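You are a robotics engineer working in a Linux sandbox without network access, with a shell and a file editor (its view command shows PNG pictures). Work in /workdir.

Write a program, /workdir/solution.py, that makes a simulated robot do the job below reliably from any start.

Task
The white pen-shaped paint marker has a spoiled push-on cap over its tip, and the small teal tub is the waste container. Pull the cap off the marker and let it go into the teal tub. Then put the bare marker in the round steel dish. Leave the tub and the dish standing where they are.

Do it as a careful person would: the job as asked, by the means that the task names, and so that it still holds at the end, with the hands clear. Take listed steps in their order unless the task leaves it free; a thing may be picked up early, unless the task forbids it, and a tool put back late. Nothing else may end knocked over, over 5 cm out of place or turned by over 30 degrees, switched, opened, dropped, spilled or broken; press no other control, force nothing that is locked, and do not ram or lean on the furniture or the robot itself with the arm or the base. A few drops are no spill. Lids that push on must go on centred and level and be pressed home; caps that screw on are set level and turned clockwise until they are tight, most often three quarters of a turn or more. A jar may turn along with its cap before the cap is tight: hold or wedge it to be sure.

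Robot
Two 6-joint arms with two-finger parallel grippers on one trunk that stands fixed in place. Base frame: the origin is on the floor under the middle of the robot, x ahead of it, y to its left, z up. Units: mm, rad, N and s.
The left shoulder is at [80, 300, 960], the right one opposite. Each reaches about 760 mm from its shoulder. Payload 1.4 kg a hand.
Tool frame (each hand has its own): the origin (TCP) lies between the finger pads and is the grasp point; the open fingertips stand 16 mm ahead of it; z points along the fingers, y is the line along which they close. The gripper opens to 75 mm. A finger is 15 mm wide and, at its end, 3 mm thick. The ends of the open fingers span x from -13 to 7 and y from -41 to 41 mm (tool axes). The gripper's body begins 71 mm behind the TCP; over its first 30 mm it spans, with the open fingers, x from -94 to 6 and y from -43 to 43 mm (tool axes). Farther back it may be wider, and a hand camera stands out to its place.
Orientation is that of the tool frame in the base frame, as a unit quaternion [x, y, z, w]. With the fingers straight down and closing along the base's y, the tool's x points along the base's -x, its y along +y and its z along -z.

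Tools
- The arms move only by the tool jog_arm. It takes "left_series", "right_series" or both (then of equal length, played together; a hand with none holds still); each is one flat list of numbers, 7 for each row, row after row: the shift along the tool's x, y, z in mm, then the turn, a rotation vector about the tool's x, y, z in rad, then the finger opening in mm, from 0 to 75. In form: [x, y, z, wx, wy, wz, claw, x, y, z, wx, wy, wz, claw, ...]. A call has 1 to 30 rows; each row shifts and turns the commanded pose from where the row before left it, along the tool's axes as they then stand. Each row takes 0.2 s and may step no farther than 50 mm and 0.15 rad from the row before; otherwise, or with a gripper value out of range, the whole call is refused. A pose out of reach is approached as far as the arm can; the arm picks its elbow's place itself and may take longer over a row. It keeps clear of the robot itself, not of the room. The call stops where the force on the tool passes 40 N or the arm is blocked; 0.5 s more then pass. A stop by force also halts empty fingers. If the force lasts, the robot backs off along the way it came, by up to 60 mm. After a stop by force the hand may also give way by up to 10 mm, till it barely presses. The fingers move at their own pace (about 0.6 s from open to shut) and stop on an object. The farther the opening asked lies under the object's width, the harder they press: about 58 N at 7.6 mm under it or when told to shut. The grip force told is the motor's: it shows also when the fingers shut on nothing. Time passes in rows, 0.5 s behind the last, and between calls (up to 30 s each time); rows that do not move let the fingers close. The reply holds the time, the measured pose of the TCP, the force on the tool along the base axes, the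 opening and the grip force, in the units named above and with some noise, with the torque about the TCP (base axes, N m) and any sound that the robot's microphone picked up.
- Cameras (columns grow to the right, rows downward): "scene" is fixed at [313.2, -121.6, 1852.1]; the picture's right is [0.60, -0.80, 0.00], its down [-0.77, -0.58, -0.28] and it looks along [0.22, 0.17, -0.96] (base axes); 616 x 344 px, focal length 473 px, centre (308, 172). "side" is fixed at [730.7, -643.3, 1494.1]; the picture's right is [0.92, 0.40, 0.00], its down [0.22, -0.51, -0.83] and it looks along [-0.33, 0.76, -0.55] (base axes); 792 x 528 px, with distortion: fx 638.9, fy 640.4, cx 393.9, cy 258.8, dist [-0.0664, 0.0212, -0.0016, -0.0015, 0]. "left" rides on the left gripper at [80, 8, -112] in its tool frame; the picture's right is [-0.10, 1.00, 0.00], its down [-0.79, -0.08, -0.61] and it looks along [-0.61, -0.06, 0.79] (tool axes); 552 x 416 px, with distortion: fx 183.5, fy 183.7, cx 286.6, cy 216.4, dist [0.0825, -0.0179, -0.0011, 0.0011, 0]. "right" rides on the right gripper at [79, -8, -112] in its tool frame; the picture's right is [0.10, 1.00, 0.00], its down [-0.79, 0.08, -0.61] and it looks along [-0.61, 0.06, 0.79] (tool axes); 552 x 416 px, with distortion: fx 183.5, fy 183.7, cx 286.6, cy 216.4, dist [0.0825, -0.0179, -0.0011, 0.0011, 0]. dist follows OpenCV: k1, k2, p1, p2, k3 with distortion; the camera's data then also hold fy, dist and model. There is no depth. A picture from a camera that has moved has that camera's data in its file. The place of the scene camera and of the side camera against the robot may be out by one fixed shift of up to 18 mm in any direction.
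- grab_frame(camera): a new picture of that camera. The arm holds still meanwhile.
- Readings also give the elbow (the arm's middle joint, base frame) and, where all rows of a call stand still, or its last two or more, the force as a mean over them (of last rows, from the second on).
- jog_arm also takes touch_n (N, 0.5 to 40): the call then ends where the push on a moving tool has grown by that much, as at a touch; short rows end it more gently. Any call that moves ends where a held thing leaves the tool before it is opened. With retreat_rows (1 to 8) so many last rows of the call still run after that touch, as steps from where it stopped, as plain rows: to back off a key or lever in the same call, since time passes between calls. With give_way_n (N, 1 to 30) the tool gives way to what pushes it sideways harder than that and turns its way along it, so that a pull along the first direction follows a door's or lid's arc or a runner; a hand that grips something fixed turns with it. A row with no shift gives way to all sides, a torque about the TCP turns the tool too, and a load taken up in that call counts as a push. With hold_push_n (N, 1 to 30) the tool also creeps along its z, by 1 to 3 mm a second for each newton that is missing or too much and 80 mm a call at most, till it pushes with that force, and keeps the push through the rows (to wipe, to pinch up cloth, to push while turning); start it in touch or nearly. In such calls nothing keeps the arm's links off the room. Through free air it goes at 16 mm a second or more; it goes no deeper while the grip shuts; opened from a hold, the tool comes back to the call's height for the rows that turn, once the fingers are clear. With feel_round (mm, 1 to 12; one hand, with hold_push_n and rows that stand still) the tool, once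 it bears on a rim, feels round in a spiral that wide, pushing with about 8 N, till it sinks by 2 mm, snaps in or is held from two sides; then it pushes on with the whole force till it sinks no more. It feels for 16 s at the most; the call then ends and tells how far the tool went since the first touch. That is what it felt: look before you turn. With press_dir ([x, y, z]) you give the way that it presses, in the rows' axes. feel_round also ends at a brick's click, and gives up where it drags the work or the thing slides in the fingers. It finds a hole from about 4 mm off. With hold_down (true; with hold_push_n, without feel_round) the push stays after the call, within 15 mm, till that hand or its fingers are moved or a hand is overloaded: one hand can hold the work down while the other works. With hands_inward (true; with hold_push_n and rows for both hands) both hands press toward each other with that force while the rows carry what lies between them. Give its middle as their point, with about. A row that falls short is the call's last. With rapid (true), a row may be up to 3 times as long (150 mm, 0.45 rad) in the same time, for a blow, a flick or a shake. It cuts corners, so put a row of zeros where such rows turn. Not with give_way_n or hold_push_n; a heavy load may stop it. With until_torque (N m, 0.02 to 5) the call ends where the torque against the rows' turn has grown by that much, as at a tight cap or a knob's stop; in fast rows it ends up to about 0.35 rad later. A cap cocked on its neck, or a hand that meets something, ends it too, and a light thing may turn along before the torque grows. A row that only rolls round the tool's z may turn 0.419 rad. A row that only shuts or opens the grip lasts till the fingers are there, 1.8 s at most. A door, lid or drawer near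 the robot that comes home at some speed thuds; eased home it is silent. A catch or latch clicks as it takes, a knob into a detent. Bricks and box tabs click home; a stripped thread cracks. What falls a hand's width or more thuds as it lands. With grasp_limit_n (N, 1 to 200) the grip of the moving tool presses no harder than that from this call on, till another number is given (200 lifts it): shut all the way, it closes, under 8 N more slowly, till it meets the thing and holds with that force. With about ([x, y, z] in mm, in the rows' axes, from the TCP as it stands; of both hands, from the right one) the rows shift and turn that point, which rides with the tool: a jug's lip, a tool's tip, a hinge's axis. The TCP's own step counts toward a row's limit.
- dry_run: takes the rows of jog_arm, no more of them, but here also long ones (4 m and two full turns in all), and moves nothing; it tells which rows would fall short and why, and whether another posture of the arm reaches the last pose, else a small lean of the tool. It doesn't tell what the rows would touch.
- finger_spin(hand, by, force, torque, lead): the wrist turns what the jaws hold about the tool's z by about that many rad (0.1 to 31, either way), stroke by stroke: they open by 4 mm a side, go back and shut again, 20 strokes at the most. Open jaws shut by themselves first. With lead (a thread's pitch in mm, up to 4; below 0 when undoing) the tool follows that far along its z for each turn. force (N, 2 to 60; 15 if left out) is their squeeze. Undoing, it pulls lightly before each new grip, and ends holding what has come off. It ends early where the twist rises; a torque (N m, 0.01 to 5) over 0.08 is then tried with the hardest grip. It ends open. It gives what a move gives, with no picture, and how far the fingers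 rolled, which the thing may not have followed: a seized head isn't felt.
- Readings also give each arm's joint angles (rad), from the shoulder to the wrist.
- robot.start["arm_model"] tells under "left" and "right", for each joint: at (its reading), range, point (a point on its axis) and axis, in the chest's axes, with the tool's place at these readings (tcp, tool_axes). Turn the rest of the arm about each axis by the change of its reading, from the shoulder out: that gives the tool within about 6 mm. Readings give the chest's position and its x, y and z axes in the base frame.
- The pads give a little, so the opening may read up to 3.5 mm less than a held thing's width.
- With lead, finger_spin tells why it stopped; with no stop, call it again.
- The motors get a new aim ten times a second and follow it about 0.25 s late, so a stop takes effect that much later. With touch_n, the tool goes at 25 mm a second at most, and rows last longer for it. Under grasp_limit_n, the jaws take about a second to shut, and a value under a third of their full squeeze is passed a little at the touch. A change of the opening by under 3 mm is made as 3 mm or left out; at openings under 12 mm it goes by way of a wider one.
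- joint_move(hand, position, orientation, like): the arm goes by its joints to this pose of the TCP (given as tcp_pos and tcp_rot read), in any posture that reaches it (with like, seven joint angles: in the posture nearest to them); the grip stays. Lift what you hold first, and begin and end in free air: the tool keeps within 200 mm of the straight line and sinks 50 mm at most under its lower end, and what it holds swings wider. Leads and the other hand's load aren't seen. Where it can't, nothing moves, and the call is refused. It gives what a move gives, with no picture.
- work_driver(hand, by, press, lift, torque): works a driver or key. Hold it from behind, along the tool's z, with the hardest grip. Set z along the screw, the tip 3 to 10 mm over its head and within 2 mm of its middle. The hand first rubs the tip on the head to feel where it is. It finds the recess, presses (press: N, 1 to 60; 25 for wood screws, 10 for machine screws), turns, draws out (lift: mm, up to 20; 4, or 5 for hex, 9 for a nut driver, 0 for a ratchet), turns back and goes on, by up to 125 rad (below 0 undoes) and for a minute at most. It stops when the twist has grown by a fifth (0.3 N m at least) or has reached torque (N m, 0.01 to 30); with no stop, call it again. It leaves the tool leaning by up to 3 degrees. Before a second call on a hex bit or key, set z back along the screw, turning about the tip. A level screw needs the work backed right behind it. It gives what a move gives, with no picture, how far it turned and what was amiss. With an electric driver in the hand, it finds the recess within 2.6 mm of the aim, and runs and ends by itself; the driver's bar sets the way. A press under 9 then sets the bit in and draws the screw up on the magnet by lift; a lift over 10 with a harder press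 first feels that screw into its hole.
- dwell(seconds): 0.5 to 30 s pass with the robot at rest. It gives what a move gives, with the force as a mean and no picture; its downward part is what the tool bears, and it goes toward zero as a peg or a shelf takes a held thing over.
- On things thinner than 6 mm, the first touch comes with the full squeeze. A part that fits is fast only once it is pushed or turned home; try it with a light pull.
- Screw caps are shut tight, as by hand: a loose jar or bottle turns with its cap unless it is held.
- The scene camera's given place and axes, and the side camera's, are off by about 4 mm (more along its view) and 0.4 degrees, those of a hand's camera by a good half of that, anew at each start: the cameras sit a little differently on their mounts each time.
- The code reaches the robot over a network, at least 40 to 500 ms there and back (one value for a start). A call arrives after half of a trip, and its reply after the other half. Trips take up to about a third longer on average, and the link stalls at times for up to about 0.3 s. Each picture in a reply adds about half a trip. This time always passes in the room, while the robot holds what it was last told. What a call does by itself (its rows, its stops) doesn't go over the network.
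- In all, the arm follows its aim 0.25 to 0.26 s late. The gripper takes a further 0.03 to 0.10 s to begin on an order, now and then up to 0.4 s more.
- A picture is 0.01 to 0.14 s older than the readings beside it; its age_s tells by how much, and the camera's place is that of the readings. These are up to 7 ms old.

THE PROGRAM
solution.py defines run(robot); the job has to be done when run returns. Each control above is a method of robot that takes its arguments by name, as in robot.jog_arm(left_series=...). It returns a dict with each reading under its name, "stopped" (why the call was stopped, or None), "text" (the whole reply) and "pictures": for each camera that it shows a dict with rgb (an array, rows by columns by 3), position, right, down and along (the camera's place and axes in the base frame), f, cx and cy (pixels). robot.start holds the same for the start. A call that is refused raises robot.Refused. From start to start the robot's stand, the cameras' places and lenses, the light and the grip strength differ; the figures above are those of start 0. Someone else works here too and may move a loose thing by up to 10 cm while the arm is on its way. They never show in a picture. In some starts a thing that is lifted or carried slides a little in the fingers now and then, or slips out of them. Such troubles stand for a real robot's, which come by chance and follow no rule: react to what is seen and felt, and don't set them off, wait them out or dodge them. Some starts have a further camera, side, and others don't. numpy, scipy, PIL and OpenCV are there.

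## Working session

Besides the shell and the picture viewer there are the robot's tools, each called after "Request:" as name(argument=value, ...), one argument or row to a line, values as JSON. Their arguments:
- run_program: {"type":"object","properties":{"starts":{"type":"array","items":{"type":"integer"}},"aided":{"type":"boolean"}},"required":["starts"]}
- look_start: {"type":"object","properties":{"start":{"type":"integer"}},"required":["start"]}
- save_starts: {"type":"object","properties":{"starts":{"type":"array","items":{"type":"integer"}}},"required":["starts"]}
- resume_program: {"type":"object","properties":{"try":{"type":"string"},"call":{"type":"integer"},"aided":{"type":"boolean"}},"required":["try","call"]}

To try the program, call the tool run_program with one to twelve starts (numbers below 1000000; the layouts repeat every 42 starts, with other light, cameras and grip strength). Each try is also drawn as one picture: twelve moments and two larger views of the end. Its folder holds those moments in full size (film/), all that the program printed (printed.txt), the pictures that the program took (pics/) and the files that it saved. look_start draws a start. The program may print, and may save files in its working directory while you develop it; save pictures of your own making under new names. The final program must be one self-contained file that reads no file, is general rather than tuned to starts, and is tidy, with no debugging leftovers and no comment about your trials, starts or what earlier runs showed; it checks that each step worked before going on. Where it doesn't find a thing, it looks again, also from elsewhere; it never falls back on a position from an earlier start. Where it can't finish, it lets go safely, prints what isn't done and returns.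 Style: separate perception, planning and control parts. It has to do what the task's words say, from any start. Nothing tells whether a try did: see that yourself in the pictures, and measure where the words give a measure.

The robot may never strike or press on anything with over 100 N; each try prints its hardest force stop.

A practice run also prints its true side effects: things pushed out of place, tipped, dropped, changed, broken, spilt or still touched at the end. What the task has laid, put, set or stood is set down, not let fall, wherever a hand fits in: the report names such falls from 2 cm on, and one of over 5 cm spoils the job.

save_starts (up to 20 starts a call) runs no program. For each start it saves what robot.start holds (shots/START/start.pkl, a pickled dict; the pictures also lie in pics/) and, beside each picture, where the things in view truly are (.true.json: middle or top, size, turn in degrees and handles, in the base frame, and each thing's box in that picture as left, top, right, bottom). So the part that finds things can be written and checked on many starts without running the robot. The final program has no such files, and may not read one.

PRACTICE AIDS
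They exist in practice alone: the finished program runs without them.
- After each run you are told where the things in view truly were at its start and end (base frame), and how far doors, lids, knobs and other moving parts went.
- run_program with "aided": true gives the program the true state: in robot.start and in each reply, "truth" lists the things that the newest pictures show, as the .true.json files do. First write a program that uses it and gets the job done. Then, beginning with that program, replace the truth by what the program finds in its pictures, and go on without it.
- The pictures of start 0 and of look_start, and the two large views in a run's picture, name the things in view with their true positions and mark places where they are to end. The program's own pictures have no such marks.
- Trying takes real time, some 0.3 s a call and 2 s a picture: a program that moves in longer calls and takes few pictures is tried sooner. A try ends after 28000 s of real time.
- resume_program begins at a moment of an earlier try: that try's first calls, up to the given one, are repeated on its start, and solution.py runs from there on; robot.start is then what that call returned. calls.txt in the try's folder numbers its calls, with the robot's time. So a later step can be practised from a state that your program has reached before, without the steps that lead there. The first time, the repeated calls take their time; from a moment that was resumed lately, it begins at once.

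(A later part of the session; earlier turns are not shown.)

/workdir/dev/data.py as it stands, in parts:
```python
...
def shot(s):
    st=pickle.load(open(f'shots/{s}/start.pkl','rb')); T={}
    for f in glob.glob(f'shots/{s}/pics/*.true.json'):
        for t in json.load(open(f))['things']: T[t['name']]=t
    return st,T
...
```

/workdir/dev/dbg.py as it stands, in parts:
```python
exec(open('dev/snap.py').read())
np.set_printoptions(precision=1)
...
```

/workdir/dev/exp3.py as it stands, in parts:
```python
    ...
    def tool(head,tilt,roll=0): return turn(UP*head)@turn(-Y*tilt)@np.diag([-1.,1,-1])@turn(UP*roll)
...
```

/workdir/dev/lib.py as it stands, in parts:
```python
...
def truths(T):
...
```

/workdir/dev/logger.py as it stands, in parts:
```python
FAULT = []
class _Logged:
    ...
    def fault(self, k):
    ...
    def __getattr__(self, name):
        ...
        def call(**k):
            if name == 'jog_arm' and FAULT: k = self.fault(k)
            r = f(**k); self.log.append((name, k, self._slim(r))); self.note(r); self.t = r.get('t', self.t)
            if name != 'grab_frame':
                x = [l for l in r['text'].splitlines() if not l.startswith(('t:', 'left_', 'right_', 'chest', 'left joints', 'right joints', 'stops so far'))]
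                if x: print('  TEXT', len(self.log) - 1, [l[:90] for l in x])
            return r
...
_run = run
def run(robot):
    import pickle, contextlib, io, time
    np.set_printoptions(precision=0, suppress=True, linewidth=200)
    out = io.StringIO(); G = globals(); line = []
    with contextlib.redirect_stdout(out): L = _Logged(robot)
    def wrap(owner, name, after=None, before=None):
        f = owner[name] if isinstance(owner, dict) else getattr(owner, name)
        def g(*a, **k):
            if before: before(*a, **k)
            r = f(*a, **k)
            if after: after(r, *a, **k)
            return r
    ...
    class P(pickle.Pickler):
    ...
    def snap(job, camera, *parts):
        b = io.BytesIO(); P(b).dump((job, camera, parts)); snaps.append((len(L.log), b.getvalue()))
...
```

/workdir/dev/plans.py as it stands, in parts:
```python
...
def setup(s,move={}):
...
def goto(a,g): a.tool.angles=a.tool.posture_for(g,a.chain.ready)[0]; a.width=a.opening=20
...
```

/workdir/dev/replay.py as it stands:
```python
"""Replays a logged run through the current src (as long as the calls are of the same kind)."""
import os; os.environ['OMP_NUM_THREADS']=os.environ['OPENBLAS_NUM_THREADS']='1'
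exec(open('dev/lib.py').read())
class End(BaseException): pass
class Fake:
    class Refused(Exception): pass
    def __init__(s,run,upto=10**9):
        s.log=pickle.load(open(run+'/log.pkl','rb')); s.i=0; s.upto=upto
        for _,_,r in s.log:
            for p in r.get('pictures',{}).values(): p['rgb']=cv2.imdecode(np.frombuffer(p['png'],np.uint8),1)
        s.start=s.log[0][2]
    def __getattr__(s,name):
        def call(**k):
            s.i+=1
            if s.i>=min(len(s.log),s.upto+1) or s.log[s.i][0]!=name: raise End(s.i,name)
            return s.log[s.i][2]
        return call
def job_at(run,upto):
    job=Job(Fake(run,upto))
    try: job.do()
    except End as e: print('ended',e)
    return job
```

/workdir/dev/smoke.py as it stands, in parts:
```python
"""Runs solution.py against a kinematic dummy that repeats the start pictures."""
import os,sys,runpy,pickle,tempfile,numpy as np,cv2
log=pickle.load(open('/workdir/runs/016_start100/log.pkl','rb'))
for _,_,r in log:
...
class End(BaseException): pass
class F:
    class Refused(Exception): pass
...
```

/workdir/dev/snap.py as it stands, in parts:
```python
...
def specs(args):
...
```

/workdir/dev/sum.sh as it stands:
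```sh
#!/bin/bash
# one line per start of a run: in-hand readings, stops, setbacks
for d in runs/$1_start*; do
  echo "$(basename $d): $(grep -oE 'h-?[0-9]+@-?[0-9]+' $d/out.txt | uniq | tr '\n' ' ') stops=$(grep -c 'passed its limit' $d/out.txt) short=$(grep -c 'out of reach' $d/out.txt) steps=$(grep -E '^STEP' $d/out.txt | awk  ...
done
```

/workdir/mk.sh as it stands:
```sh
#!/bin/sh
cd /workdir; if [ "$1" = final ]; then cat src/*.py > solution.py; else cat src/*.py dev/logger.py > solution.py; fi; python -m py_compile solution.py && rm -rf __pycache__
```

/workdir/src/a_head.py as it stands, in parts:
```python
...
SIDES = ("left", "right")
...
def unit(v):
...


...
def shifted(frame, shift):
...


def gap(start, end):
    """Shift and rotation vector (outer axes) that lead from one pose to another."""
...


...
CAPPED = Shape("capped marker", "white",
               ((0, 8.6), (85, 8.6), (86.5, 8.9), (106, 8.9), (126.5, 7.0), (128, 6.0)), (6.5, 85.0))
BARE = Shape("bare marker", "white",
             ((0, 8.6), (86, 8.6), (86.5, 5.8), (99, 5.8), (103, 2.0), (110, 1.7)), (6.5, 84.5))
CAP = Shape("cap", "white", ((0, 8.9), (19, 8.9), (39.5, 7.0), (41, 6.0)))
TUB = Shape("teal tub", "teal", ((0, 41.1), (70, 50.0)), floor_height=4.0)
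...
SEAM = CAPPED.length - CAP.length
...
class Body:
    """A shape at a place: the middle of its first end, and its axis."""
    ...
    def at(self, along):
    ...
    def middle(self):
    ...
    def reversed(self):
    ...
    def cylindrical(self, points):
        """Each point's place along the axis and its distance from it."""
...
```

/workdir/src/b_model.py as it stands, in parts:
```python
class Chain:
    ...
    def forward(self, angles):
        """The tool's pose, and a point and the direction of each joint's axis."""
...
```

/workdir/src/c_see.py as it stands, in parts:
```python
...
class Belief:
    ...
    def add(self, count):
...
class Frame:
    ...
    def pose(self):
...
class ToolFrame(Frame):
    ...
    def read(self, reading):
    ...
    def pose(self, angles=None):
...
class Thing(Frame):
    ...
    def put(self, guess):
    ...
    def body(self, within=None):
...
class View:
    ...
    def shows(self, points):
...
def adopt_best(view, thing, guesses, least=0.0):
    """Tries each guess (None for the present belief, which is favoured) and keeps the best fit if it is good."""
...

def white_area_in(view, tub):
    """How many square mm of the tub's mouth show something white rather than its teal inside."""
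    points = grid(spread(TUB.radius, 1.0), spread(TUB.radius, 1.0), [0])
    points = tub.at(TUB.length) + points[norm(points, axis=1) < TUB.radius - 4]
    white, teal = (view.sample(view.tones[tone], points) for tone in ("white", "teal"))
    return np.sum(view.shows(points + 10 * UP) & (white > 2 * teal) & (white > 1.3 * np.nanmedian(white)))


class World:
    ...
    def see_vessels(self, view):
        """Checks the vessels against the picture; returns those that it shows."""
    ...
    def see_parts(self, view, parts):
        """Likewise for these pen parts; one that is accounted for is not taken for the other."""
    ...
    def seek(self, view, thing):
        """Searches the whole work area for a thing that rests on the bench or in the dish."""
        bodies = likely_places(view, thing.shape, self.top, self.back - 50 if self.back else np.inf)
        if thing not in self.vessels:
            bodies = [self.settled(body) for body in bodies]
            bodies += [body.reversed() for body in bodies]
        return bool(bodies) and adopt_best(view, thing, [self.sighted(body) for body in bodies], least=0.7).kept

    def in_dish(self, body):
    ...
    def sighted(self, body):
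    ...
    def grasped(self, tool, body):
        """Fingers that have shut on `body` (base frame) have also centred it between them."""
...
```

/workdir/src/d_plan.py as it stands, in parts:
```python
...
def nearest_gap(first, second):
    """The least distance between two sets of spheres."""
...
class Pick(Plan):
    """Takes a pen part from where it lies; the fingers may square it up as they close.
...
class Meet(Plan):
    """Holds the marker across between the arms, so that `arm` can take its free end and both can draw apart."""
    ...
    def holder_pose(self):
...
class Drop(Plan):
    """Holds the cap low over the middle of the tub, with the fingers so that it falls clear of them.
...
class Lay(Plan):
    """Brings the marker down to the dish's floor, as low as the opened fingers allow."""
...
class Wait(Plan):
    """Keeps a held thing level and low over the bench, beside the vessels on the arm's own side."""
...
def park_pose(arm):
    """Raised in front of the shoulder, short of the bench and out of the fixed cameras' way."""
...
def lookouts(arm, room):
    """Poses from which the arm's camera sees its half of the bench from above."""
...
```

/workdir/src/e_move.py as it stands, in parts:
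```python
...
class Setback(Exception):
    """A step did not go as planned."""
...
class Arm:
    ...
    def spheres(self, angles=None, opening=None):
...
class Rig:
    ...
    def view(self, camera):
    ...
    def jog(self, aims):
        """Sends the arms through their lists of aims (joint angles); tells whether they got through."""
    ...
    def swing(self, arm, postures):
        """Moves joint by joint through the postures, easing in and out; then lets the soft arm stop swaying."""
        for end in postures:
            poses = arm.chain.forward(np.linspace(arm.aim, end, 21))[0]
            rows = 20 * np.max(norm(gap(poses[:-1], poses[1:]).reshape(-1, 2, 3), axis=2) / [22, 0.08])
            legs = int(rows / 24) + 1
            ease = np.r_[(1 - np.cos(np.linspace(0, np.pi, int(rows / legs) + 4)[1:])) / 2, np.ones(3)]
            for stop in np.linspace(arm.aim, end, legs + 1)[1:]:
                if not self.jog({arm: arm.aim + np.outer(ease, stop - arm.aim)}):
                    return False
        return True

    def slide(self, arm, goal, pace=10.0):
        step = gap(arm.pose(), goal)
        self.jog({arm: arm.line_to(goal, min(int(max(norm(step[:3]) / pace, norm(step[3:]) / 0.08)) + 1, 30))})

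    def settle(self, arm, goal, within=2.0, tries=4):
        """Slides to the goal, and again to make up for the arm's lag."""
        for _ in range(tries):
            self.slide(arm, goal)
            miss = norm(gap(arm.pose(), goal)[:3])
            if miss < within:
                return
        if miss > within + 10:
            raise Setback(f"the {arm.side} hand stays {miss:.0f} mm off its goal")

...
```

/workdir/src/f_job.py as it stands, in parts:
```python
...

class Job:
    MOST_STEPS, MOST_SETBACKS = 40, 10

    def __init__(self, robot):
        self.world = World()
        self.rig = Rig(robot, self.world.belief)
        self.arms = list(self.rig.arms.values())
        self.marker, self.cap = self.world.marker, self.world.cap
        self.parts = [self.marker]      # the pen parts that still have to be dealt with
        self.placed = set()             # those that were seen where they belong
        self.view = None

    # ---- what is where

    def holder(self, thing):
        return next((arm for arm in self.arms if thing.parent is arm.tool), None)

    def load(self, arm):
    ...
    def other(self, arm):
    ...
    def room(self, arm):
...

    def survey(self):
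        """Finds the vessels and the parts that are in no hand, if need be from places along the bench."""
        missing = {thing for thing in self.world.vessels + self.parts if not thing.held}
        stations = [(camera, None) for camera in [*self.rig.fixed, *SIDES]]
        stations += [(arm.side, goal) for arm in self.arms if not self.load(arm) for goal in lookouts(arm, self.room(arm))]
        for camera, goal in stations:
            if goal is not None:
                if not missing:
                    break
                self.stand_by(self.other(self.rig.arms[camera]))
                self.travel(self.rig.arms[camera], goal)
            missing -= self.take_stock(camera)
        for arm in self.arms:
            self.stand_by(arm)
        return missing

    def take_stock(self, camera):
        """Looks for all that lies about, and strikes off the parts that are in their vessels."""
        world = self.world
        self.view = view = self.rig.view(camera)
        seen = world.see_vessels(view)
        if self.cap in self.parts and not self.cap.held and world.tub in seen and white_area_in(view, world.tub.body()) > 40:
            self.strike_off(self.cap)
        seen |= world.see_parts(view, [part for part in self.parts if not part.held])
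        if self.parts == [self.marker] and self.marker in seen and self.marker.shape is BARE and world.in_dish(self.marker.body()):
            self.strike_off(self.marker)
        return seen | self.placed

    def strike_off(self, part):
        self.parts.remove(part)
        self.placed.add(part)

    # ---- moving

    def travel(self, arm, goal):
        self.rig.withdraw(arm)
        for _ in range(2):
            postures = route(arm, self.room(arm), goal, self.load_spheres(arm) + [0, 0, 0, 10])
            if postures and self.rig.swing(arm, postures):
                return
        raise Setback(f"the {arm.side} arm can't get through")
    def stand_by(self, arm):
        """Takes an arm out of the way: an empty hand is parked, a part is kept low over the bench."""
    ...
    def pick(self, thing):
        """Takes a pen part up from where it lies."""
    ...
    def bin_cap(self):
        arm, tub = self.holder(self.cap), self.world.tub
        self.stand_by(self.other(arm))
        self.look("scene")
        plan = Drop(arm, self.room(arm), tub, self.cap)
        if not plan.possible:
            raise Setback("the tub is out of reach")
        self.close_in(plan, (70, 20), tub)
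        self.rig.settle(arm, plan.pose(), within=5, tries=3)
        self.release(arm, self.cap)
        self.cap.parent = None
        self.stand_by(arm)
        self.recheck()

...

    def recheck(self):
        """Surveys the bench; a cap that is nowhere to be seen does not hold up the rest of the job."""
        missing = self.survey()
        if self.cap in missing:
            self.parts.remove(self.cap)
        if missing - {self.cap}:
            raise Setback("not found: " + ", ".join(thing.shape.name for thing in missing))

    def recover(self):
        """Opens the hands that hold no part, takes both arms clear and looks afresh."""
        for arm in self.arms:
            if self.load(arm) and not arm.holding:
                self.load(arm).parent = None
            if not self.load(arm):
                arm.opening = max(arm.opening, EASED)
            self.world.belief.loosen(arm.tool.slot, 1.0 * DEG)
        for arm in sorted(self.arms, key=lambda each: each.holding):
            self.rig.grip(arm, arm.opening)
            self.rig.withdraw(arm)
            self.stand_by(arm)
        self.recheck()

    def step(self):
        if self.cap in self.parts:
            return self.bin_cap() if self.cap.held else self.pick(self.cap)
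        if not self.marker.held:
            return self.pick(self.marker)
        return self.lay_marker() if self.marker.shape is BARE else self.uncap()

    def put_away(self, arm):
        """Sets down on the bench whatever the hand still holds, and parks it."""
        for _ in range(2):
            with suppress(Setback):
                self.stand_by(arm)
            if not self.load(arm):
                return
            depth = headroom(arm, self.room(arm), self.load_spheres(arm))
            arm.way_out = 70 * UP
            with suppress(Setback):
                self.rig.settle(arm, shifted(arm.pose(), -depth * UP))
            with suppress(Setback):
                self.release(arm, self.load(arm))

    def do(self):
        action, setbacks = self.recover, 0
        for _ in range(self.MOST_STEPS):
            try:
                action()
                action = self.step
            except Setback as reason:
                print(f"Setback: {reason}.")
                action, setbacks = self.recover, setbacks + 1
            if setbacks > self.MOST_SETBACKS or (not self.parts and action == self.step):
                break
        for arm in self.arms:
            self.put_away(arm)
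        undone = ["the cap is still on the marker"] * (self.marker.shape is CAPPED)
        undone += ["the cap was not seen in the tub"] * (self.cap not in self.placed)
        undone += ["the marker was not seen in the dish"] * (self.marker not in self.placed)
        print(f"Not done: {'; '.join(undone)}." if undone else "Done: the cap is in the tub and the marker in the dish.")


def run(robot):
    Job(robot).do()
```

```bash
cd /workdir && cat > dev/t1.py <<'E'
exec(open('dev/snap.py').read())
np.set_printoptions(precision=2,suppress=True,linewidth=200)
import glob
R=[]
for r in sorted(glob.glob('runs/01[56]_start*'))+['runs/019_start106']:
    r=r[5:]
    try:
        d=[]
        for run,i,job,cam,parts,p,T in specs([r]):
            for arm in job.arms:
                f=arm.chain.forward(np.array([arm.aim,arm.tool.angles]))[0]; g=gap(f[0],f[1]); d.append((norm(g[:3]),np.degrees(norm(g[3:]))))
        d=np.array(d); print(r,np.median(d,0),d.max(0))
    except Exception as e: print(r,'x',repr(e)[:60])
E
python dev/t1.py; cat dev/plans.py
```

```text
015_start0 [3.67 0.49] [11.91  1.47]
015_start1 [2.09 0.4 ] [17.    1.83]
015_start2 [2.51 0.49] [14.08  1.45]
015_start3 [3.47 0.27] [15.01  1.76]
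015_start4 [4.75 0.39] [14.58  1.63]
016_start100 [4.22 0.46] [15.53  1.56]
016_start101 [3.86 0.5 ] [14.63  1.71]
016_start102 [3.94 0.52] [15.48  1.5 ]
016_start103 [3.4  0.47] [14.16  1.76]
016_start104 [3.02 0.38] [15.92  1.7 ]
016_start105 x FileNotFoundError(2, 'No such file or directory')
016_start106 [3.58 0.38] [26.5   3.43]
016_start107 [3.38 0.45] [12.76  1.28]
016_start108 [2.59 0.43] [13.21  1.37]
016_start109 [3.36 0.5 ] [14.54  1.73]
016_start110 [3.63 0.44] [14.65  1.74]
016_start111 [3.65 0.39] [14.2   1.67]
019_start106 [3.81 0.41] [15.73  1.59]
exec(open('dev/replay.py').read())
np.set_printoptions(precision=2)
class R0: pass
def setup(s,move={}):
    st,T=shot(s); r=R0(); r.start=st; job=Job(r); w=job.world; B=truths(T)
    for n in B:
        b=B[n]
        if n in move: dx,dy,a=move[n]; b=resting(b.shape,b.middle+[dx,dy,0],a*DEG)
        getattr(w,n).put(Guess(w.bench,b,doubts(1,0),b.middle))
    w.back=B['tub'].middle[0]+140
    for a in job.arms: goto(a,park_pose(a))
    return job,w,B
def goto(a,g): a.tool.angles=a.tool.posture_for(g,a.chain.ready)[0]; a.width=a.opening=20
def show(p,t,x=''): print('  ',type(p).__name__,p.arm.side,'%.1f'%p.cost,p.choice,'J3 %.2f'%p.arm.tool.posture_for(p.pose(),p.arm.chain.ready)[0][2],'%.1fs'%(time.time()-t),x); return p
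def gaps(L,R):
    a,b=L.spheres(),R.spheres(); return '%.0f %.0f'%(nearest_gap(a[:72],b[:72]),min(nearest_gap(a[72:],b),nearest_gap(a,b[72:])))
def flow(s,move={}):
    job,w,B=setup(s,move); print(s,w.marker.body().middle,move)
    t=time.time(); p=show(min((Pick(a,job.room(a),w.marker) for a in job.arms),key=lambda p:p.cost),t); H=p.arm; O=job.other(H); goto(H,p.pose()); w.marker.put(w.grasped(H.tool,w.marker.body()))
    if not p.possible: return
    t=time.time(); p=Meet(O,job.room(O),H,w.marker); goto(H,p.holder_pose()); goto(O,p.pose()); show(p,t,gaps(H,O))
    C,M=(O,H) if p.by_cap else (H,O)
    b=w.marker.body(); w.marker.put(w.grasped(M.tool,Body(BARE,b.origin,b.axis))); w.cap.put(w.grasped(C.tool,Body(CAP,b.at(SEAM),b.axis))); job.parts.append(w.cap)
    goto(C,shifted(C.pose(),(0,0,60)))
    t=time.time(); p=show(Wait(M,job.room(M),w.marker),t); goto(M,p.pose())
    t=time.time(); p=show(Drop(C,job.room(C),w.tub,w.cap),t); goto(C,park_pose(C))
    t=time.time(); p=Lay(M,job.room(M),w.marker,w.dish); P=p.pose(); sp=M.spheres(M.tool.posture_for(P,M.chain.ready)[0],EASED)
    show(p,t,'tilt %.0f fall %.0f rim %.0f cam %.0f'%(np.degrees(np.arccos(-P[2,2])),p.falls(P),p.room.off_things(sp),np.min(sp[72:,2]-sp[72:,3])-900))
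if __name__=='__main__':
    for s in sys.argv[1:]: flow(int(s))
```

```bash
cd /workdir && grep -h -E "cap\*? [01]" runs/01[789]_start*/out.txt | sed -E 's/tub[^,]*, //; s/dish[^,]*, //' | cut -c1-130 | head -60; grep -h "white area" runs/01[5-9]_start*/out.txt | awk '{print $3}' | sort -n | tr '\n' ' '
```

```text
 51 le: cap* 0.73/0.5/0 [606.  70. 925.]e[  45.  186. -123.]
0 0 0 160 312 328 365 383 409 457 462 468 490 545 601 628 635 646 662 694 695 699 719 722 
```

```bash
cd /workdir && python - <<'E'
import re
def sub(f,a,b,n=1):
    s=open(f).read(); assert s.count(a)>=1,(f,a); open(f,'w').write(s.replace(a,b,n))
sub('src/e_move.py','''                if not self.jog({arm: arm.aim + np.outer(ease, stop - arm.aim)}):
                    return False
        return True
''','''                if not self.jog({arm: arm.aim + np.outer(ease, stop - arm.aim)}):
                    return False
                if norm(gap(arm.pose(), arm.tool.pose(arm.aim))[:3]) > 40:      # far more than the usual lag
                    arm.aim = arm.tool.angles
                    return False
        return True
''')
sub('src/c_see.py','''def white_area_in(view, tub):
    """How many square mm of the tub's mouth show something white rather than its teal inside."""
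    points''','''def white_area_in(view, tub):
    """How many square mm of the tub's mouth show something white inside; a low camera can't tell."""
    if unit(view.eye - tub.at(TUB.length))[2] < 0.75:
        return 0
    points''')
sub('src/c_see.py','''        return bool(bodies) and adopt_best(view, thing, [self.sighted(body) for body in bodies], least=0.7).kept
''','''        least = 0.8 if thing is self.cap else 0.7      # a glint can look somewhat like so small a thing
        return bool(bodies) and adopt_best(view, thing, [self.sighted(body) for body in bodies], least).kept
''')
f='src/f_job.py'
sub(f,'''    MOST_STEPS, MOST_SETBACKS = 40, 10
''','''    MOST_STEPS, MOST_REPEATS = 50, 5
''')
sub(f,'''        self.parts = [self.marker]      # the pen parts that still have to be dealt with
        self.placed = set()             # those that were seen where they belong
        self.view = None
''','''        self.parts = [self.marker]      # the cap joins it from the pull until it is seen in the tub
        self.cap_binned = False
        self.view = None
''')
sub(f,'''    def holder(self, thing):''','''    def to_do(self):
        """The parts that are not known to lie where they belong, in the order of the job."""
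        marker = self.marker
        in_dish = marker.shape is BARE and marker.parent is self.world.bench and self.world.in_dish(marker.body())
        return [part for part in reversed(self.parts) if part is self.cap or not in_dish]

    def holder(self, thing):''')
s=open(f).read()
a=s.index('    def survey(self):'); b=s.index('    # ---- moving')
s=s[:a]+'''    def survey(self):
        """Finds the vessels and the parts that are in no hand, if need be from places along the bench."""
        missing = {thing for thing in self.world.vessels + self.parts if not thing.held}
        stations = [(camera, None) for camera in [*self.rig.fixed, *SIDES]]
        stations += [(arm.side, goal) for arm in self.arms if not self.load(arm) for goal in lookouts(arm, self.room(arm))]
        for camera, goal in stations:
            if goal is not None:
                if not missing:
                    break
                self.stand_by(self.other(self.rig.arms[camera]))
                self.travel(self.rig.arms[camera], goal)
            missing -= self.take_stock(camera)
        for part in missing.intersection(self.parts):
            part.parent = None
        for arm in self.arms:
            self.stand_by(arm)
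        if missing.intersection(self.world.vessels):
            raise not_found(missing)

    def take_stock(self, camera):
        """Looks for all that lies about and returns what the picture shows."""
        self.view = view = self.rig.view(camera)
        seen = self.world.see_vessels(view)
        if self.cap in self.parts and not self.cap.held and self.world.tub in seen:
            if white_area_in(view, self.world.tub.body()) > 60:
                self.cap_binned = True
                self.parts.remove(self.cap)
                seen.add(self.cap)
        return seen | self.world.see_parts(view, [part for part in self.parts if not part.held])

'''+s[b:]
a=s.index('    def recheck(self):'); b=s.index('    def recover(self):')
s=s[:a]+s[b:]
s=s.replace('self.recheck()','self.survey()')
a=s.index('    def step(self):'); b=s.index('    def put_away(')
s=s[:a]+'''    def step(self):
        """Does what comes next; a part that is nowhere to be seen does not hold up the other."""
        part = next((part for part in self.to_do() if part.parent), None)
        if part is None:
            raise not_found(self.to_do())
        if part.held:
            {CAPPED: self.uncap, CAP: self.bin_cap, BARE: self.lay_marker}[part.shape]()
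        else:
            self.pick(part)

'''+s[b:]
a=s.index('    def do(self):'); b=s.index('def run(robot)')
s=s[:a]+'''    def do(self):
        action, setbacks = self.recover, []
        for _ in range(self.MOST_STEPS):
            try:
                action()
                action = self.step
                if not self.to_do():
                    break
            except Setback as reason:
                print(f"Setback: {reason}.")
                action = self.recover
                setbacks.append(str(reason))
                if setbacks.count(str(reason)) >= self.MOST_REPEATS:
                    break
        for arm in self.arms:
            self.put_away(arm)
        undone = ["the cap is still on the marker"] * (self.marker.shape is CAPPED)
        undone += ["the cap was not seen in the tub"] * (not self.cap_binned)
        undone += ["the marker was not seen in the dish"] * (self.marker in self.to_do())
        print(f"Not done: {'; '.join(undone)}." if undone else "Done: the cap is in the tub and the marker in the dish.")


'''+s[b:]
s=s.replace('''class Job:''','''def not_found(things):
    return Setback("not found: " + ", ".join(sorted(thing.shape.name for thing in things)))


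class Job:''',1)
open(f,'w').write(s)
sub('src/e_move.py','''stays {miss:.0f} mm off its goal")''','''can't get to its goal")''')
sub('dev/logger.py','''            if name == 'jog_arm' and FAULT: k = self.fault(k)
            r = f(**k);''','''            k0 = k
            if name == 'jog_arm' and FAULT: k = self.fault(k)
            r = f(**k)
            if k is not k0: r['stopped'] = 'slipped'
            0;''')
E
./mk.sh && python dev/smoke.py
cat > dev/scan.py <<'E'
exec(open('dev/plans.py').read().split("if __name__")[0])
import multiprocessing as mp
def one(seed):
    rng=np.random.default_rng(seed); s=seed%5; what=sys.argv[1].split(',')[seed//5%len(sys.argv[1].split(','))]; rot=float(sys.argv[3])
    while True:
        r,a=rng.uniform(40,100),rng.uniform(0,6.28); st,T=shot(s); B=truths(T); y0=np.degrees(np.arctan2(*B['marker'].axis[1::-1]))
        move={what:(r*np.cos(a),r*np.sin(a),y0+rng.uniform(-rot,rot))}
        job,w,B=setup(s,move); t,d,m=(x.body() for x in (w.tub,w.dish,w.marker))
        if norm(t.origin-d.origin)>135 and nearest_gap(m.spheres(),np.vstack([t.spheres(),d.spheres()]))>12 and t.cylindrical(m.middle)[1]>50: break
    w.back=max(t.origin[0],d.origin[0])+140 if 0 else w.back
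    out=[]
    def res(): return '%d %s %s m%s t%s d%s yaw %.0f: '%(seed,what,'ABCDE'[s],m.middle[:2].round(),t.origin[:2].round(),d.origin[:2].round(),np.degrees(np.arctan2(*m.axis[1::-1])))+' '.join('%s %.0f'%x for x in out),max(c for _,c in out)
    p=min((Pick(a,job.room(a),w.marker) for a in job.arms),key=lambda p:p.cost); out.append(('pick'+p.arm.side[0],p.cost))
    if not p.possible: return res()
    H=p.arm; O=job.other(H); goto(H,p.pose()); w.marker.put(w.grasped(H.tool,w.marker.body()))
    p=Meet(O,job.room(O),H,w.marker); goto(H,p.holder_pose()); goto(O,p.pose()); out.append(('meet',p.cost))
    C,M=(O,H) if p.by_cap else (H,O)
    b=w.marker.body(); w.marker.put(w.grasped(M.tool,Body(BARE,b.origin,b.axis))); w.cap.put(w.grasped(C.tool,Body(CAP,b.at(SEAM),b.axis))); job.parts.append(w.cap)
    goto(C,shifted(C.pose(),(0,0,60))); p=Wait(M,job.room(M),w.marker); goto(M,p.pose()); out.append(('wait',p.cost))
    p=Drop(C,job.room(C),w.tub,w.cap); goto(C,park_pose(C)); out.append(('drop'+C.side[0],p.cost))
    p=Lay(M,job.room(M),w.marker,w.dish); out.append(('lay'+M.side[0],p.cost))
    return res()
with mp.Pool(4) as P: R=P.map(one,range(int(sys.argv[2])))
for t,c in R:
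    if c>=100: print(t)
print(sum(c>=100 for _,c in R),'of',len(R))
E
nproc; time OMP_NUM_THREADS=1 OPENBLAS_NUM_THREADS=1 python dev/scan.py marker,tub,dish 90 20
```

```text
smoke ok up to 15
2
Still running in the background as job /tmp/bash_jobs.1000/94d8d1f2cf38 (pid 5833).
```

```bash
cat /tmp/bash_jobs.1000/94d8d1f2cf38/stdout /tmp/bash_jobs.1000/94d8d1f2cf38/stderr
```

```text
smoke ok up to 15
2
8 tub D m[ 724. -203.] t[ 779. -105.] d[660.  60.] yaw 2: pickr 4 meet 8 wait 0 dropl 155 layr 6
13 dish D m[ 724. -203.] t[ 720. -100.] d[709.  86.] yaw 2: pickr 4 meet 9 wait 0 dropl 14 layr 117
23 tub D m[ 724. -203.] t[ 693. -138.] d[660.  60.] yaw 2: pickr 115
28 dish D m[ 724. -203.] t[ 720. -100.] d[700.  73.] yaw 2: pickr 4 meet 9 wait 0 dropl 14 layr 116
37 tub C m[ 674. -253.] t[ 761. -111.] d[610.  10.] yaw 2: pickr 1 meet 7 wait 1 dropl 143 layr 1
38 tub D m[ 724. -203.] t[ 791. -132.] d[660.  60.] yaw 2: pickr 4 meet 8 wait 0 dropl 178 layr 6
43 dish D m[ 724. -203.] t[ 720. -100.] d[736.  81.] yaw 2: pickr 4 meet 9 wait 0 dropl 14 layr 120
53 tub D m[ 724. -203.] t[796. -41.] d[660.  60.] yaw 2: pickr 4 meet 8 wait 0 dropl 140 layr 6
56 dish B m[ 674. -153.] t[670. -50.] d[693. 119.] yaw 2: pickr 2 meet 8 wait 1 dropl 7 layr 105
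68 tub D m[ 724. -203.] t[ 797. -112.] d[660.  60.] yaw 2: pickr 4 meet 8 wait 0 dropl 174 layr 6
83 tub D m[ 724. -203.] t[777. -84.] d[660.  60.] yaw 2: pickr 4 meet 8 wait 0 dropl 144 layr 6
11 of 90

real	11m1.564s
user	20m8.817s
sys	1m31.283s
```

Request:
run_program(
  starts=[1001,2002,3003,4004,5005,60006,70007,80008,90009,100010,500011,900012],
)

```text
start 1001: the program ran to its end; ended at 166 s after 81 calls; force stops 0; side effects: none; picture: runs/020_start1001/film.png
truly, at the start (base frame, mm): paint marker middle [665.0, -203.0, 909.0], turned -88.0 degrees; steel parts dish middle [610.0, 60.0, 921.0], turned -90.0 degrees; red screwdriver middle [640.0, -350.0, 906.0], turned -90.0 degrees; marker cap middle [717.0, -201.0, 909.0], turned -88.0 degrees; teal wash tub middle [670.0, -100.0, 935.0], turned -90.0 degrees
truly, at the end (base frame, mm): paint marker middle [611.0, 61.0, 923.0], turned -47.0 degrees; steel parts dish middle [610.0, 60.0, 921.0], turned -90.0 degrees; red screwdriver middle [640.0, -350.0, 906.0], turned -90.0 degrees; teal wash tub middle [670.0, -100.0, 935.0], turned -90.0 degrees; marker cap middle [674.0, -104.0, 924.0], turned -23.0 degrees
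truly, parts that move: counting scale tare button slides from 0 (shut) to 2 (open) mm: -0 at the start, -0 to -0 on the way, -0 at the end
Done: the cap is in the tub and the marker in the dish.

start 2002: the program ran to its end; ended at 143 s after 86 calls; force stops 0; side effects: none; picture: runs/020_start2002/film.png
truly, at the start (base frame, mm): paint marker middle [715.0, -203.0, 909.0], turned -88.0 degrees; steel parts dish middle [660.0, 60.0, 921.0], turned -90.0 degrees; red screwdriver middle [690.0, -350.0, 906.0], turned -90.0 degrees; teal wash tub middle [720.0, -100.0, 935.0], turned -90.0 degrees; marker cap middle [767.0, -201.0, 909.0], turned -88.0 degrees
truly, at the end (base frame, mm): paint marker middle [665.0, 59.0, 923.0], turned -52.0 degrees; steel parts dish middle [660.0, 60.0, 921.0], turned -90.0 degrees; red screwdriver middle [690.0, -350.0, 906.0], turned -90.0 degrees; teal wash tub middle [720.0, -100.0, 935.0], turned -90.0 degrees; marker cap middle [737.0, -94.0, 913.0], turned -26.0 degrees
truly, parts that move: counting scale tare button slides from 0 (shut) to 2 (open) mm: -0 at the start, -0 to -0 on the way, -0 at the end
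Done: the cap is in the tub and the marker in the dish.

start 3003: the program ran to its end; ended at 159 s after 85 calls; force stops 0; side effects: none; picture: runs/020_start3003/film.png
truly, at the start (base frame, mm): paint marker middle [665.0, -253.0, 909.0], turned -88.0 degrees; steel parts dish middle [610.0, 10.0, 921.0], turned -90.0 degrees; red screwdriver middle [640.0, -400.0, 906.0], turned -90.0 degrees; teal wash tub middle [670.0, -150.0, 935.0], turned -90.0 degrees; marker cap middle [717.0, -251.0, 909.0], turned -88.0 degrees
truly, at the end (base frame, mm): paint marker middle [612.0, 9.0, 923.0], turned -47.0 degrees; steel parts dish middle [610.0, 10.0, 921.0], turned -90.0 degrees; red screwdriver middle [640.0, -400.0, 906.0], turned -90.0 degrees; teal wash tub middle [670.0, -150.0, 935.0], turned -90.0 degrees; marker cap middle [658.0, -140.0, 913.0], turned -159.0 degrees
truly, parts that move: counting scale tare button slides from 0 (shut) to 2 (open) mm: -0 at the start, -0 to -0 on the way, -0 at the end
Done: the cap is in the tub and the marker in the dish.

start 4004: the program ran to its end; ended at 143 s after 84 calls; force stops 0; side effects: none; picture: runs/020_start4004/film.png
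truly, at the start (base frame, mm): paint marker middle [665.0, -203.0, 909.0], turned -88.0 degrees; steel parts dish middle [610.0, 60.0, 921.0], turned -90.0 degrees; red screwdriver middle [640.0, -350.0, 906.0], turned -90.0 degrees; marker cap middle [717.0, -201.0, 909.0], turned -88.0 degrees; teal wash tub middle [670.0, -100.0, 935.0], turned -90.0 degrees
truly, at the end (base frame, mm): paint marker middle [613.0, 57.0, 923.0], turned -72.0 degrees; steel parts dish middle [610.0, 60.0, 921.0], turned -90.0 degrees; red screwdriver middle [640.0, -350.0, 906.0], turned -90.0 degrees; teal wash tub middle [670.0, -100.0, 935.0], turned -90.0 degrees; marker cap middle [661.0, -88.0, 913.0], turned 43.0 degrees
truly, parts that move: counting scale tare button slides from 0 (shut) to 2 (open) mm: -0 at the start, -0 to -0 on the way, -0 at the end
Done: the cap is in the tub and the marker in the dish.

start 5005: the program ran to its end; ended at 178 s after 91 calls; force stops 0; side effects: none; picture: runs/020_start5005/film.png
truly, at the start (base frame, mm): paint marker middle [665.0, -253.0, 909.0], turned -88.0 degrees; steel parts dish middle [610.0, 10.0, 921.0], turned -90.0 degrees; red screwdriver middle [640.0, -400.0, 906.0], turned -90.0 degrees; teal wash tub middle [670.0, -150.0, 935.0], turned -90.0 degrees; marker cap middle [717.0, -251.0, 909.0], turned -88.0 degrees
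truly, at the end (base frame, mm): paint marker middle [613.0, 11.0, 923.0], turned -59.0 degrees; steel parts dish middle [610.0, 10.0, 921.0], turned -90.0 degrees; red screwdriver middle [640.0, -400.0, 906.0], turned -90.0 degrees; teal wash tub middle [670.0, -150.0, 935.0], turned -90.0 degrees; marker cap middle [662.0, -138.0, 913.0], turned -152.0 degrees
truly, parts that move: counting scale tare button slides from 0 (shut) to 2 (open) mm: -0 at the start, -0 to -0 on the way, -0 at the end
Done: the cap is in the tub and the marker in the dish.

start 60006: the program ran to its end; ended at 172 s after 88 calls; force stops 0; side effects: none; picture: runs/020_start60006/film.png
truly, at the start (base frame, mm): paint marker middle [715.0, -203.0, 909.0], turned -88.0 degrees; steel parts dish middle [660.0, 60.0, 921.0], turned -90.0 degrees; red screwdriver middle [690.0, -350.0, 906.0], turned -90.0 degrees; teal wash tub middle [720.0, -100.0, 935.0], turned -90.0 degrees; marker cap middle [767.0, -201.0, 909.0], turned -88.0 degrees
truly, at the end (base frame, mm): paint marker middle [665.0, 55.0, 923.0], turned -61.0 degrees; steel parts dish middle [660.0, 60.0, 921.0], turned -90.0 degrees; red screwdriver middle [690.0, -350.0, 906.0], turned -90.0 degrees; teal wash tub middle [719.0, -100.0, 935.0], turned -90.0 degrees; marker cap middle [743.0, -100.0, 913.0], turned -174.0 degrees
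truly, parts that move: counting scale tare button slides from 0 (shut) to 2 (open) mm: -0 at the start, -0 to -0 on the way, -0 at the end
Done: the cap is in the tub and the marker in the dish.

start 70007: the program ran to its end; ended at 205 s after 110 calls; force stops 0; side effects: none; picture: runs/020_start70007/film.png
truly, at the start (base frame, mm): paint marker middle [665.0, -203.0, 909.0], turned -88.0 degrees; steel parts dish middle [610.0, 60.0, 921.0], turned -90.0 degrees; red screwdriver middle [640.0, -350.0, 906.0], turned -90.0 degrees; marker cap middle [717.0, -201.0, 909.0], turned -88.0 degrees; teal wash tub middle [670.0, -100.0, 935.0], turned -90.0 degrees
truly, at the end (base frame, mm): paint marker middle [609.0, 63.0, 923.0], turned -47.0 degrees; steel parts dish middle [610.0, 60.0, 921.0], turned -90.0 degrees; red screwdriver middle [640.0, -350.0, 906.0], turned -90.0 degrees; teal wash tub middle [670.0, -100.0, 935.0], turned -90.0 degrees; marker cap middle [664.0, -84.0, 913.0], turned 42.0 degrees
truly, parts that move: counting scale tare button slides from 0 (shut) to 2 (open) mm: -0 at the start, -0 to -0 on the way, -0 at the end
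Setback: the right hand has no hold. | Done: the cap is in the tub and the marker in the dish.

start 80008: the program ran to its end; ended at 134 s after 81 calls; force stops 0; side effects: none; picture: runs/020_start80008/film.png
truly, at the start (base frame, mm): paint marker middle [665.0, -203.0, 909.0], turned -88.0 degrees; steel parts dish middle [610.0, 60.0, 921.0], turned -90.0 degrees; red screwdriver middle [640.0, -350.0, 906.0], turned -90.0 degrees; marker cap middle [717.0, -201.0, 909.0], turned -88.0 degrees; teal wash tub middle [670.0, -100.0, 935.0], turned -90.0 degrees
truly, at the end (base frame, mm): paint marker middle [607.0, 71.0, 923.0], turned -75.0 degrees; steel parts dish middle [610.0, 60.0, 921.0], turned -90.0 degrees; red screwdriver middle [640.0, -350.0, 906.0], turned -90.0 degrees; marker cap middle [655.0, -96.0, 913.0], turned -124.0 degrees; teal wash tub middle [670.0, -100.0, 935.0], turned -90.0 degrees
truly, parts that move: counting scale tare button slides from 0 (shut) to 2 (open) mm: -0 at the start, -0 to -0 on the way, -0 at the end
Done: the cap is in the tub and the marker in the dish.

start 90009: the program ran to its end; ended at 172 s after 90 calls; force stops 0; side effects: none; picture: runs/020_start90009/film.png
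truly, at the start (base frame, mm): paint marker middle [715.0, -203.0, 909.0], turned -88.0 degrees; steel parts dish middle [660.0, 60.0, 921.0], turned -90.0 degrees; red screwdriver middle [690.0, -350.0, 906.0], turned -90.0 degrees; teal wash tub middle [720.0, -100.0, 935.0], turned -90.0 degrees; marker cap middle [767.0, -201.0, 909.0], turned -88.0 degrees
truly, at the end (base frame, mm): paint marker middle [664.0, 62.0, 923.0], turned -63.0 degrees; steel parts dish middle [660.0, 60.0, 921.0], turned -90.0 degrees; red screwdriver middle [690.0, -350.0, 906.0], turned -90.0 degrees; teal wash tub middle [719.0, -99.0, 935.0], turned -90.0 degrees; marker cap middle [714.0, -86.0, 913.0], turned -135.0 degrees
truly, parts that move: counting scale tare button slides from 0 (shut) to 2 (open) mm: -0 at the start, -0 to -0 on the way, -0 at the end
Done: the cap is in the tub and the marker in the dish.

start 100010: the program ran to its end; ended at 130 s after 82 calls; force stops 0; side effects: none; picture: runs/020_start100010/film.png
truly, at the start (base frame, mm): paint marker middle [715.0, -203.0, 909.0], turned -88.0 degrees; steel parts dish middle [660.0, 60.0, 921.0], turned -90.0 degrees; red screwdriver middle [690.0, -350.0, 906.0], turned -90.0 degrees; teal wash tub middle [720.0, -100.0, 935.0], turned -90.0 degrees; marker cap middle [767.0, -201.0, 909.0], turned -88.0 degrees
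truly, at the end (base frame, mm): paint marker middle [660.0, 63.0, 923.0], turned -58.0 degrees; steel parts dish middle [660.0, 60.0, 921.0], turned -90.0 degrees; red screwdriver middle [690.0, -350.0, 906.0], turned -90.0 degrees; marker cap middle [711.0, -116.0, 913.0], turned 115.0 degrees; teal wash tub middle [720.0, -100.0, 935.0], turned -90.0 degrees
truly, parts that move: counting scale tare button slides from 0 (shut) to 2 (open) mm: -0 at the start, -0 to -0 on the way, -0 at the end
Done: the cap is in the tub and the marker in the dish.

start 500011: the program ran to its end; ended at 177 s after 86 calls; force stops 0; side effects: none; picture: runs/020_start500011/film.png
truly, at the start (base frame, mm): paint marker middle [665.0, -153.0, 909.0], turned -88.0 degrees; steel parts dish middle [610.0, 110.0, 921.0], turned -90.0 degrees; red screwdriver middle [640.0, -300.0, 906.0], turned -90.0 degrees; marker cap middle [717.0, -151.0, 909.0], turned -88.0 degrees; teal wash tub middle [670.0, -50.0, 935.0], turned -90.0 degrees
truly, at the end (base frame, mm): paint marker middle [609.0, 112.0, 923.0], turned -49.0 degrees; steel parts dish middle [610.0, 110.0, 921.0], turned -90.0 degrees; red screwdriver middle [640.0, -300.0, 906.0], turned -90.0 degrees; teal wash tub middle [670.0, -50.0, 935.0], turned -90.0 degrees; marker cap middle [673.0, -51.0, 924.0], turned -54.0 degrees
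truly, parts that move: counting scale tare button slides from 0 (shut) to 2 (open) mm: -0 at the start, -0 to -0 on the way, -0 at the end
Done: the cap is in the tub and the marker in the dish.

start 900012: the program ran to its end; ended at 156 s after 85 calls; force stops 0; side effects: none; picture: runs/020_start900012/film.png
truly, at the start (base frame, mm): paint marker middle [665.0, -203.0, 909.0], turned -88.0 degrees; steel parts dish middle [610.0, 60.0, 921.0], turned -90.0 degrees; red screwdriver middle [640.0, -350.0, 906.0], turned -90.0 degrees; marker cap middle [717.0, -201.0, 909.0], turned -88.0 degrees; teal wash tub middle [670.0, -100.0, 935.0], turned -90.0 degrees
truly, at the end (base frame, mm): paint marker middle [611.0, 59.0, 923.0], turned -37.0 degrees; steel parts dish middle [610.0, 60.0, 921.0], turned -90.0 degrees; red screwdriver middle [640.0, -350.0, 906.0], turned -90.0 degrees; teal wash tub middle [670.0, -100.0, 935.0], turned -90.0 degrees; marker cap middle [676.0, -98.0, 924.0], turned -19.0 degrees
truly, parts that move: counting scale tare button slides from 0 (shut) to 2 (open) mm: -0 at the start, -0 to -0 on the way, -0 at the end
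Done: the cap is in the tub and the marker in the dish.
```

```bash
cd /workdir && dev/sum.sh 020; sed -E 's/tub 1.00[^,]*, //' runs/020_start70007/out.txt | cut -c1-150 | sed -n 6,48p
```

```text
020_start100010: h48@39 h49@39 h48@37 h47@37 h48@36 h51@37  stops=0 short=0 steps=rpublpp
020_start1001: h45@51 h46@52 h45@49 h45@48 h45@50  stops=0 short=0 steps=rpublpp
020_start2002: h48@43 h48@42 h47@43  stops=0 short=0 steps=rpublpp
020_start3003: h44@50 h46@53 h44@52 h46@54  stops=0 short=0 steps=rpublpp
020_start4004: h46@55 h45@54 h46@53 h46@54  stops=0 short=0 steps=rpublpp
020_start500011: h45@53 h44@53 h45@52 h42@53  stops=0 short=0 steps=rpublpp
020_start5005: h44@49 h43@48 h43@47 h50@49  stops=0 short=0 steps=rpublpp
020_start60006: h47@36 h47@37 h48@36 h48@37 h49@37 h46@37  stops=0 short=0 steps=rpublpp
020_start70007: h44@56 h42@54 h43@54 h43@53 h53@53  stops=0 short=0 steps=rprpublpp
020_start80008: h44@56 h46@56 h45@54 h44@54 h44@55 h46@55  stops=0 short=0 steps=rpublpp
020_start900012: h44@54 h44@55 h44@54 h43@54 h44@55  stops=0 short=0 steps=rpublpp
020_start90009: h47@37 h46@36 h47@37  stops=0 short=0 steps=rpublpp
 7 le: tub 0.83/1.0/1, dish 0.92/1.0/4, mk 0.53/0.6/0! [ 659. -200.  908.]
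 8 ri: dish 0.77/1.0/0, mk 0.74/0.3/1 [ 661. -200.  909.]
STEP pick call 8 t 9.9
PLAN Pick left 265.4 16 -0.52 0.21 0.58
PLAN Pick right 1.7 49 0.02 0.01 0.78
 10 sc: dish 0.95/1.0/1, mk 0.91/0.9/1 [ 661. -200.  909.]
 11 ri: dish 0.80/0.4/0, mk 0.94/1.0/1 [ 663. -202.  910.]
 13 ri: mk* 0.00/0.0/0!, dish 0.65/0.3/0, mk 0.96/1.0/2 [ 663. -202.  909.]
 15 ri: mk 1.00/1.0/2 [ 663. -202.  910.]
 17 ri: tub 0.96/0.8/5, mk 0.99/1.0/8 [ 664. -201.  910.]
  grip right 0 16.7 [ 658. -206.  916.]
  TEXT 22 ['stopped in row 8 (right hand): the held thing left the tool; the commanded pose is now the']
Setback: the right hand has no hold.
STEP recover call 22 t 38.3
  grip left 44.0 43.9 [ 381.  313. 1052.]
  grip right 30.0 29.9 [ 629. -209.  972.]
 26 sc: dish 0.95/1.0/1, mk* 0.95/1.0/0 [ 631. -208.  910.]
 27 si: dish 0.99/1.0/0, mk 0.95/1.0/0 [ 631. -208.  910.]
 28 le: tub 0.85/1.0/0, dish 0.95/1.0/0, mk 0.60/0.9/2 [ 631. -208.  909.]
 29 ri: dish 0.72/1.0/1, mk 0.73/0.8/1 [ 631. -208.  909.]
STEP pick call 29 t 45.5
PLAN Pick left 233.9 16 -0.52 0.02 0.64
PLAN Pick right 0.8 51 0.01 0.00 0.80
 31 sc: dish 0.95/1.0/1, mk 0.94/1.0/0 [ 631. -208.  909.]
 32 ri: dish 0.81/0.4/0, mk 0.95/1.0/2 [ 631. -208.  909.]
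 34 ri: mk* 0.00/0.0/0!, dish 0.68/0.3/0, mk 0.95/1.0/2 [ 631. -208.  909.]
 36 ri: mk 0.99/1.0/6 [ 631. -208.  909.]
 38 ri: tub 0.97/0.8/0, mk 1.00/1.0/2 [ 631. -208.  909.]
  grip right 0 16.7 [ 623. -209.  915.]
 43 ri: mk 1.00/0.7/10 [ 601. -211.  955.]h44@56
STEP uncap call 43 t 70.3
PLAN Meet left 7.5 584 -157 997 1.69 0.25 -0.63 -0.42 -0.68
 48 ri: tub 0.89/1.0/0, mk 0.91/0.7/0 [ 590. -207.  993.]h44@56
 50 le: tub 0.93/0.9/2, dish 0.90/0.1/0!, mk 0.84/0.8/4 [ 589. -203.  992.]h42@54
 52 le: tub 0.92/0.8/0, dish 0.01/0.0/0!, mk 0.97/0.7/0 [ 588. -202.  992.]h43@54
 54 le: tub 0.89/0.8/4, dish 0.00/0.0/0!, mk 0.93/0.6/1 [ 587. -201.  992.]h43@53
  grip left 0 17.3 [ 578. -153. 1004.]
  TEXT 64 ['heard: pop']
STEP bin_cap call 64 t 116.5
PLAN Wait right 0.2 0.70 -0.25 0.68 0.15 0.75 -0.04
 68 sc: dish 0.96/1.0/0
PLAN Drop left 8.9 -3.16 -0.64 100 -0.49 1.30 -0.21 -0.73
 72 sc: dish 0.96/0.7/1
```

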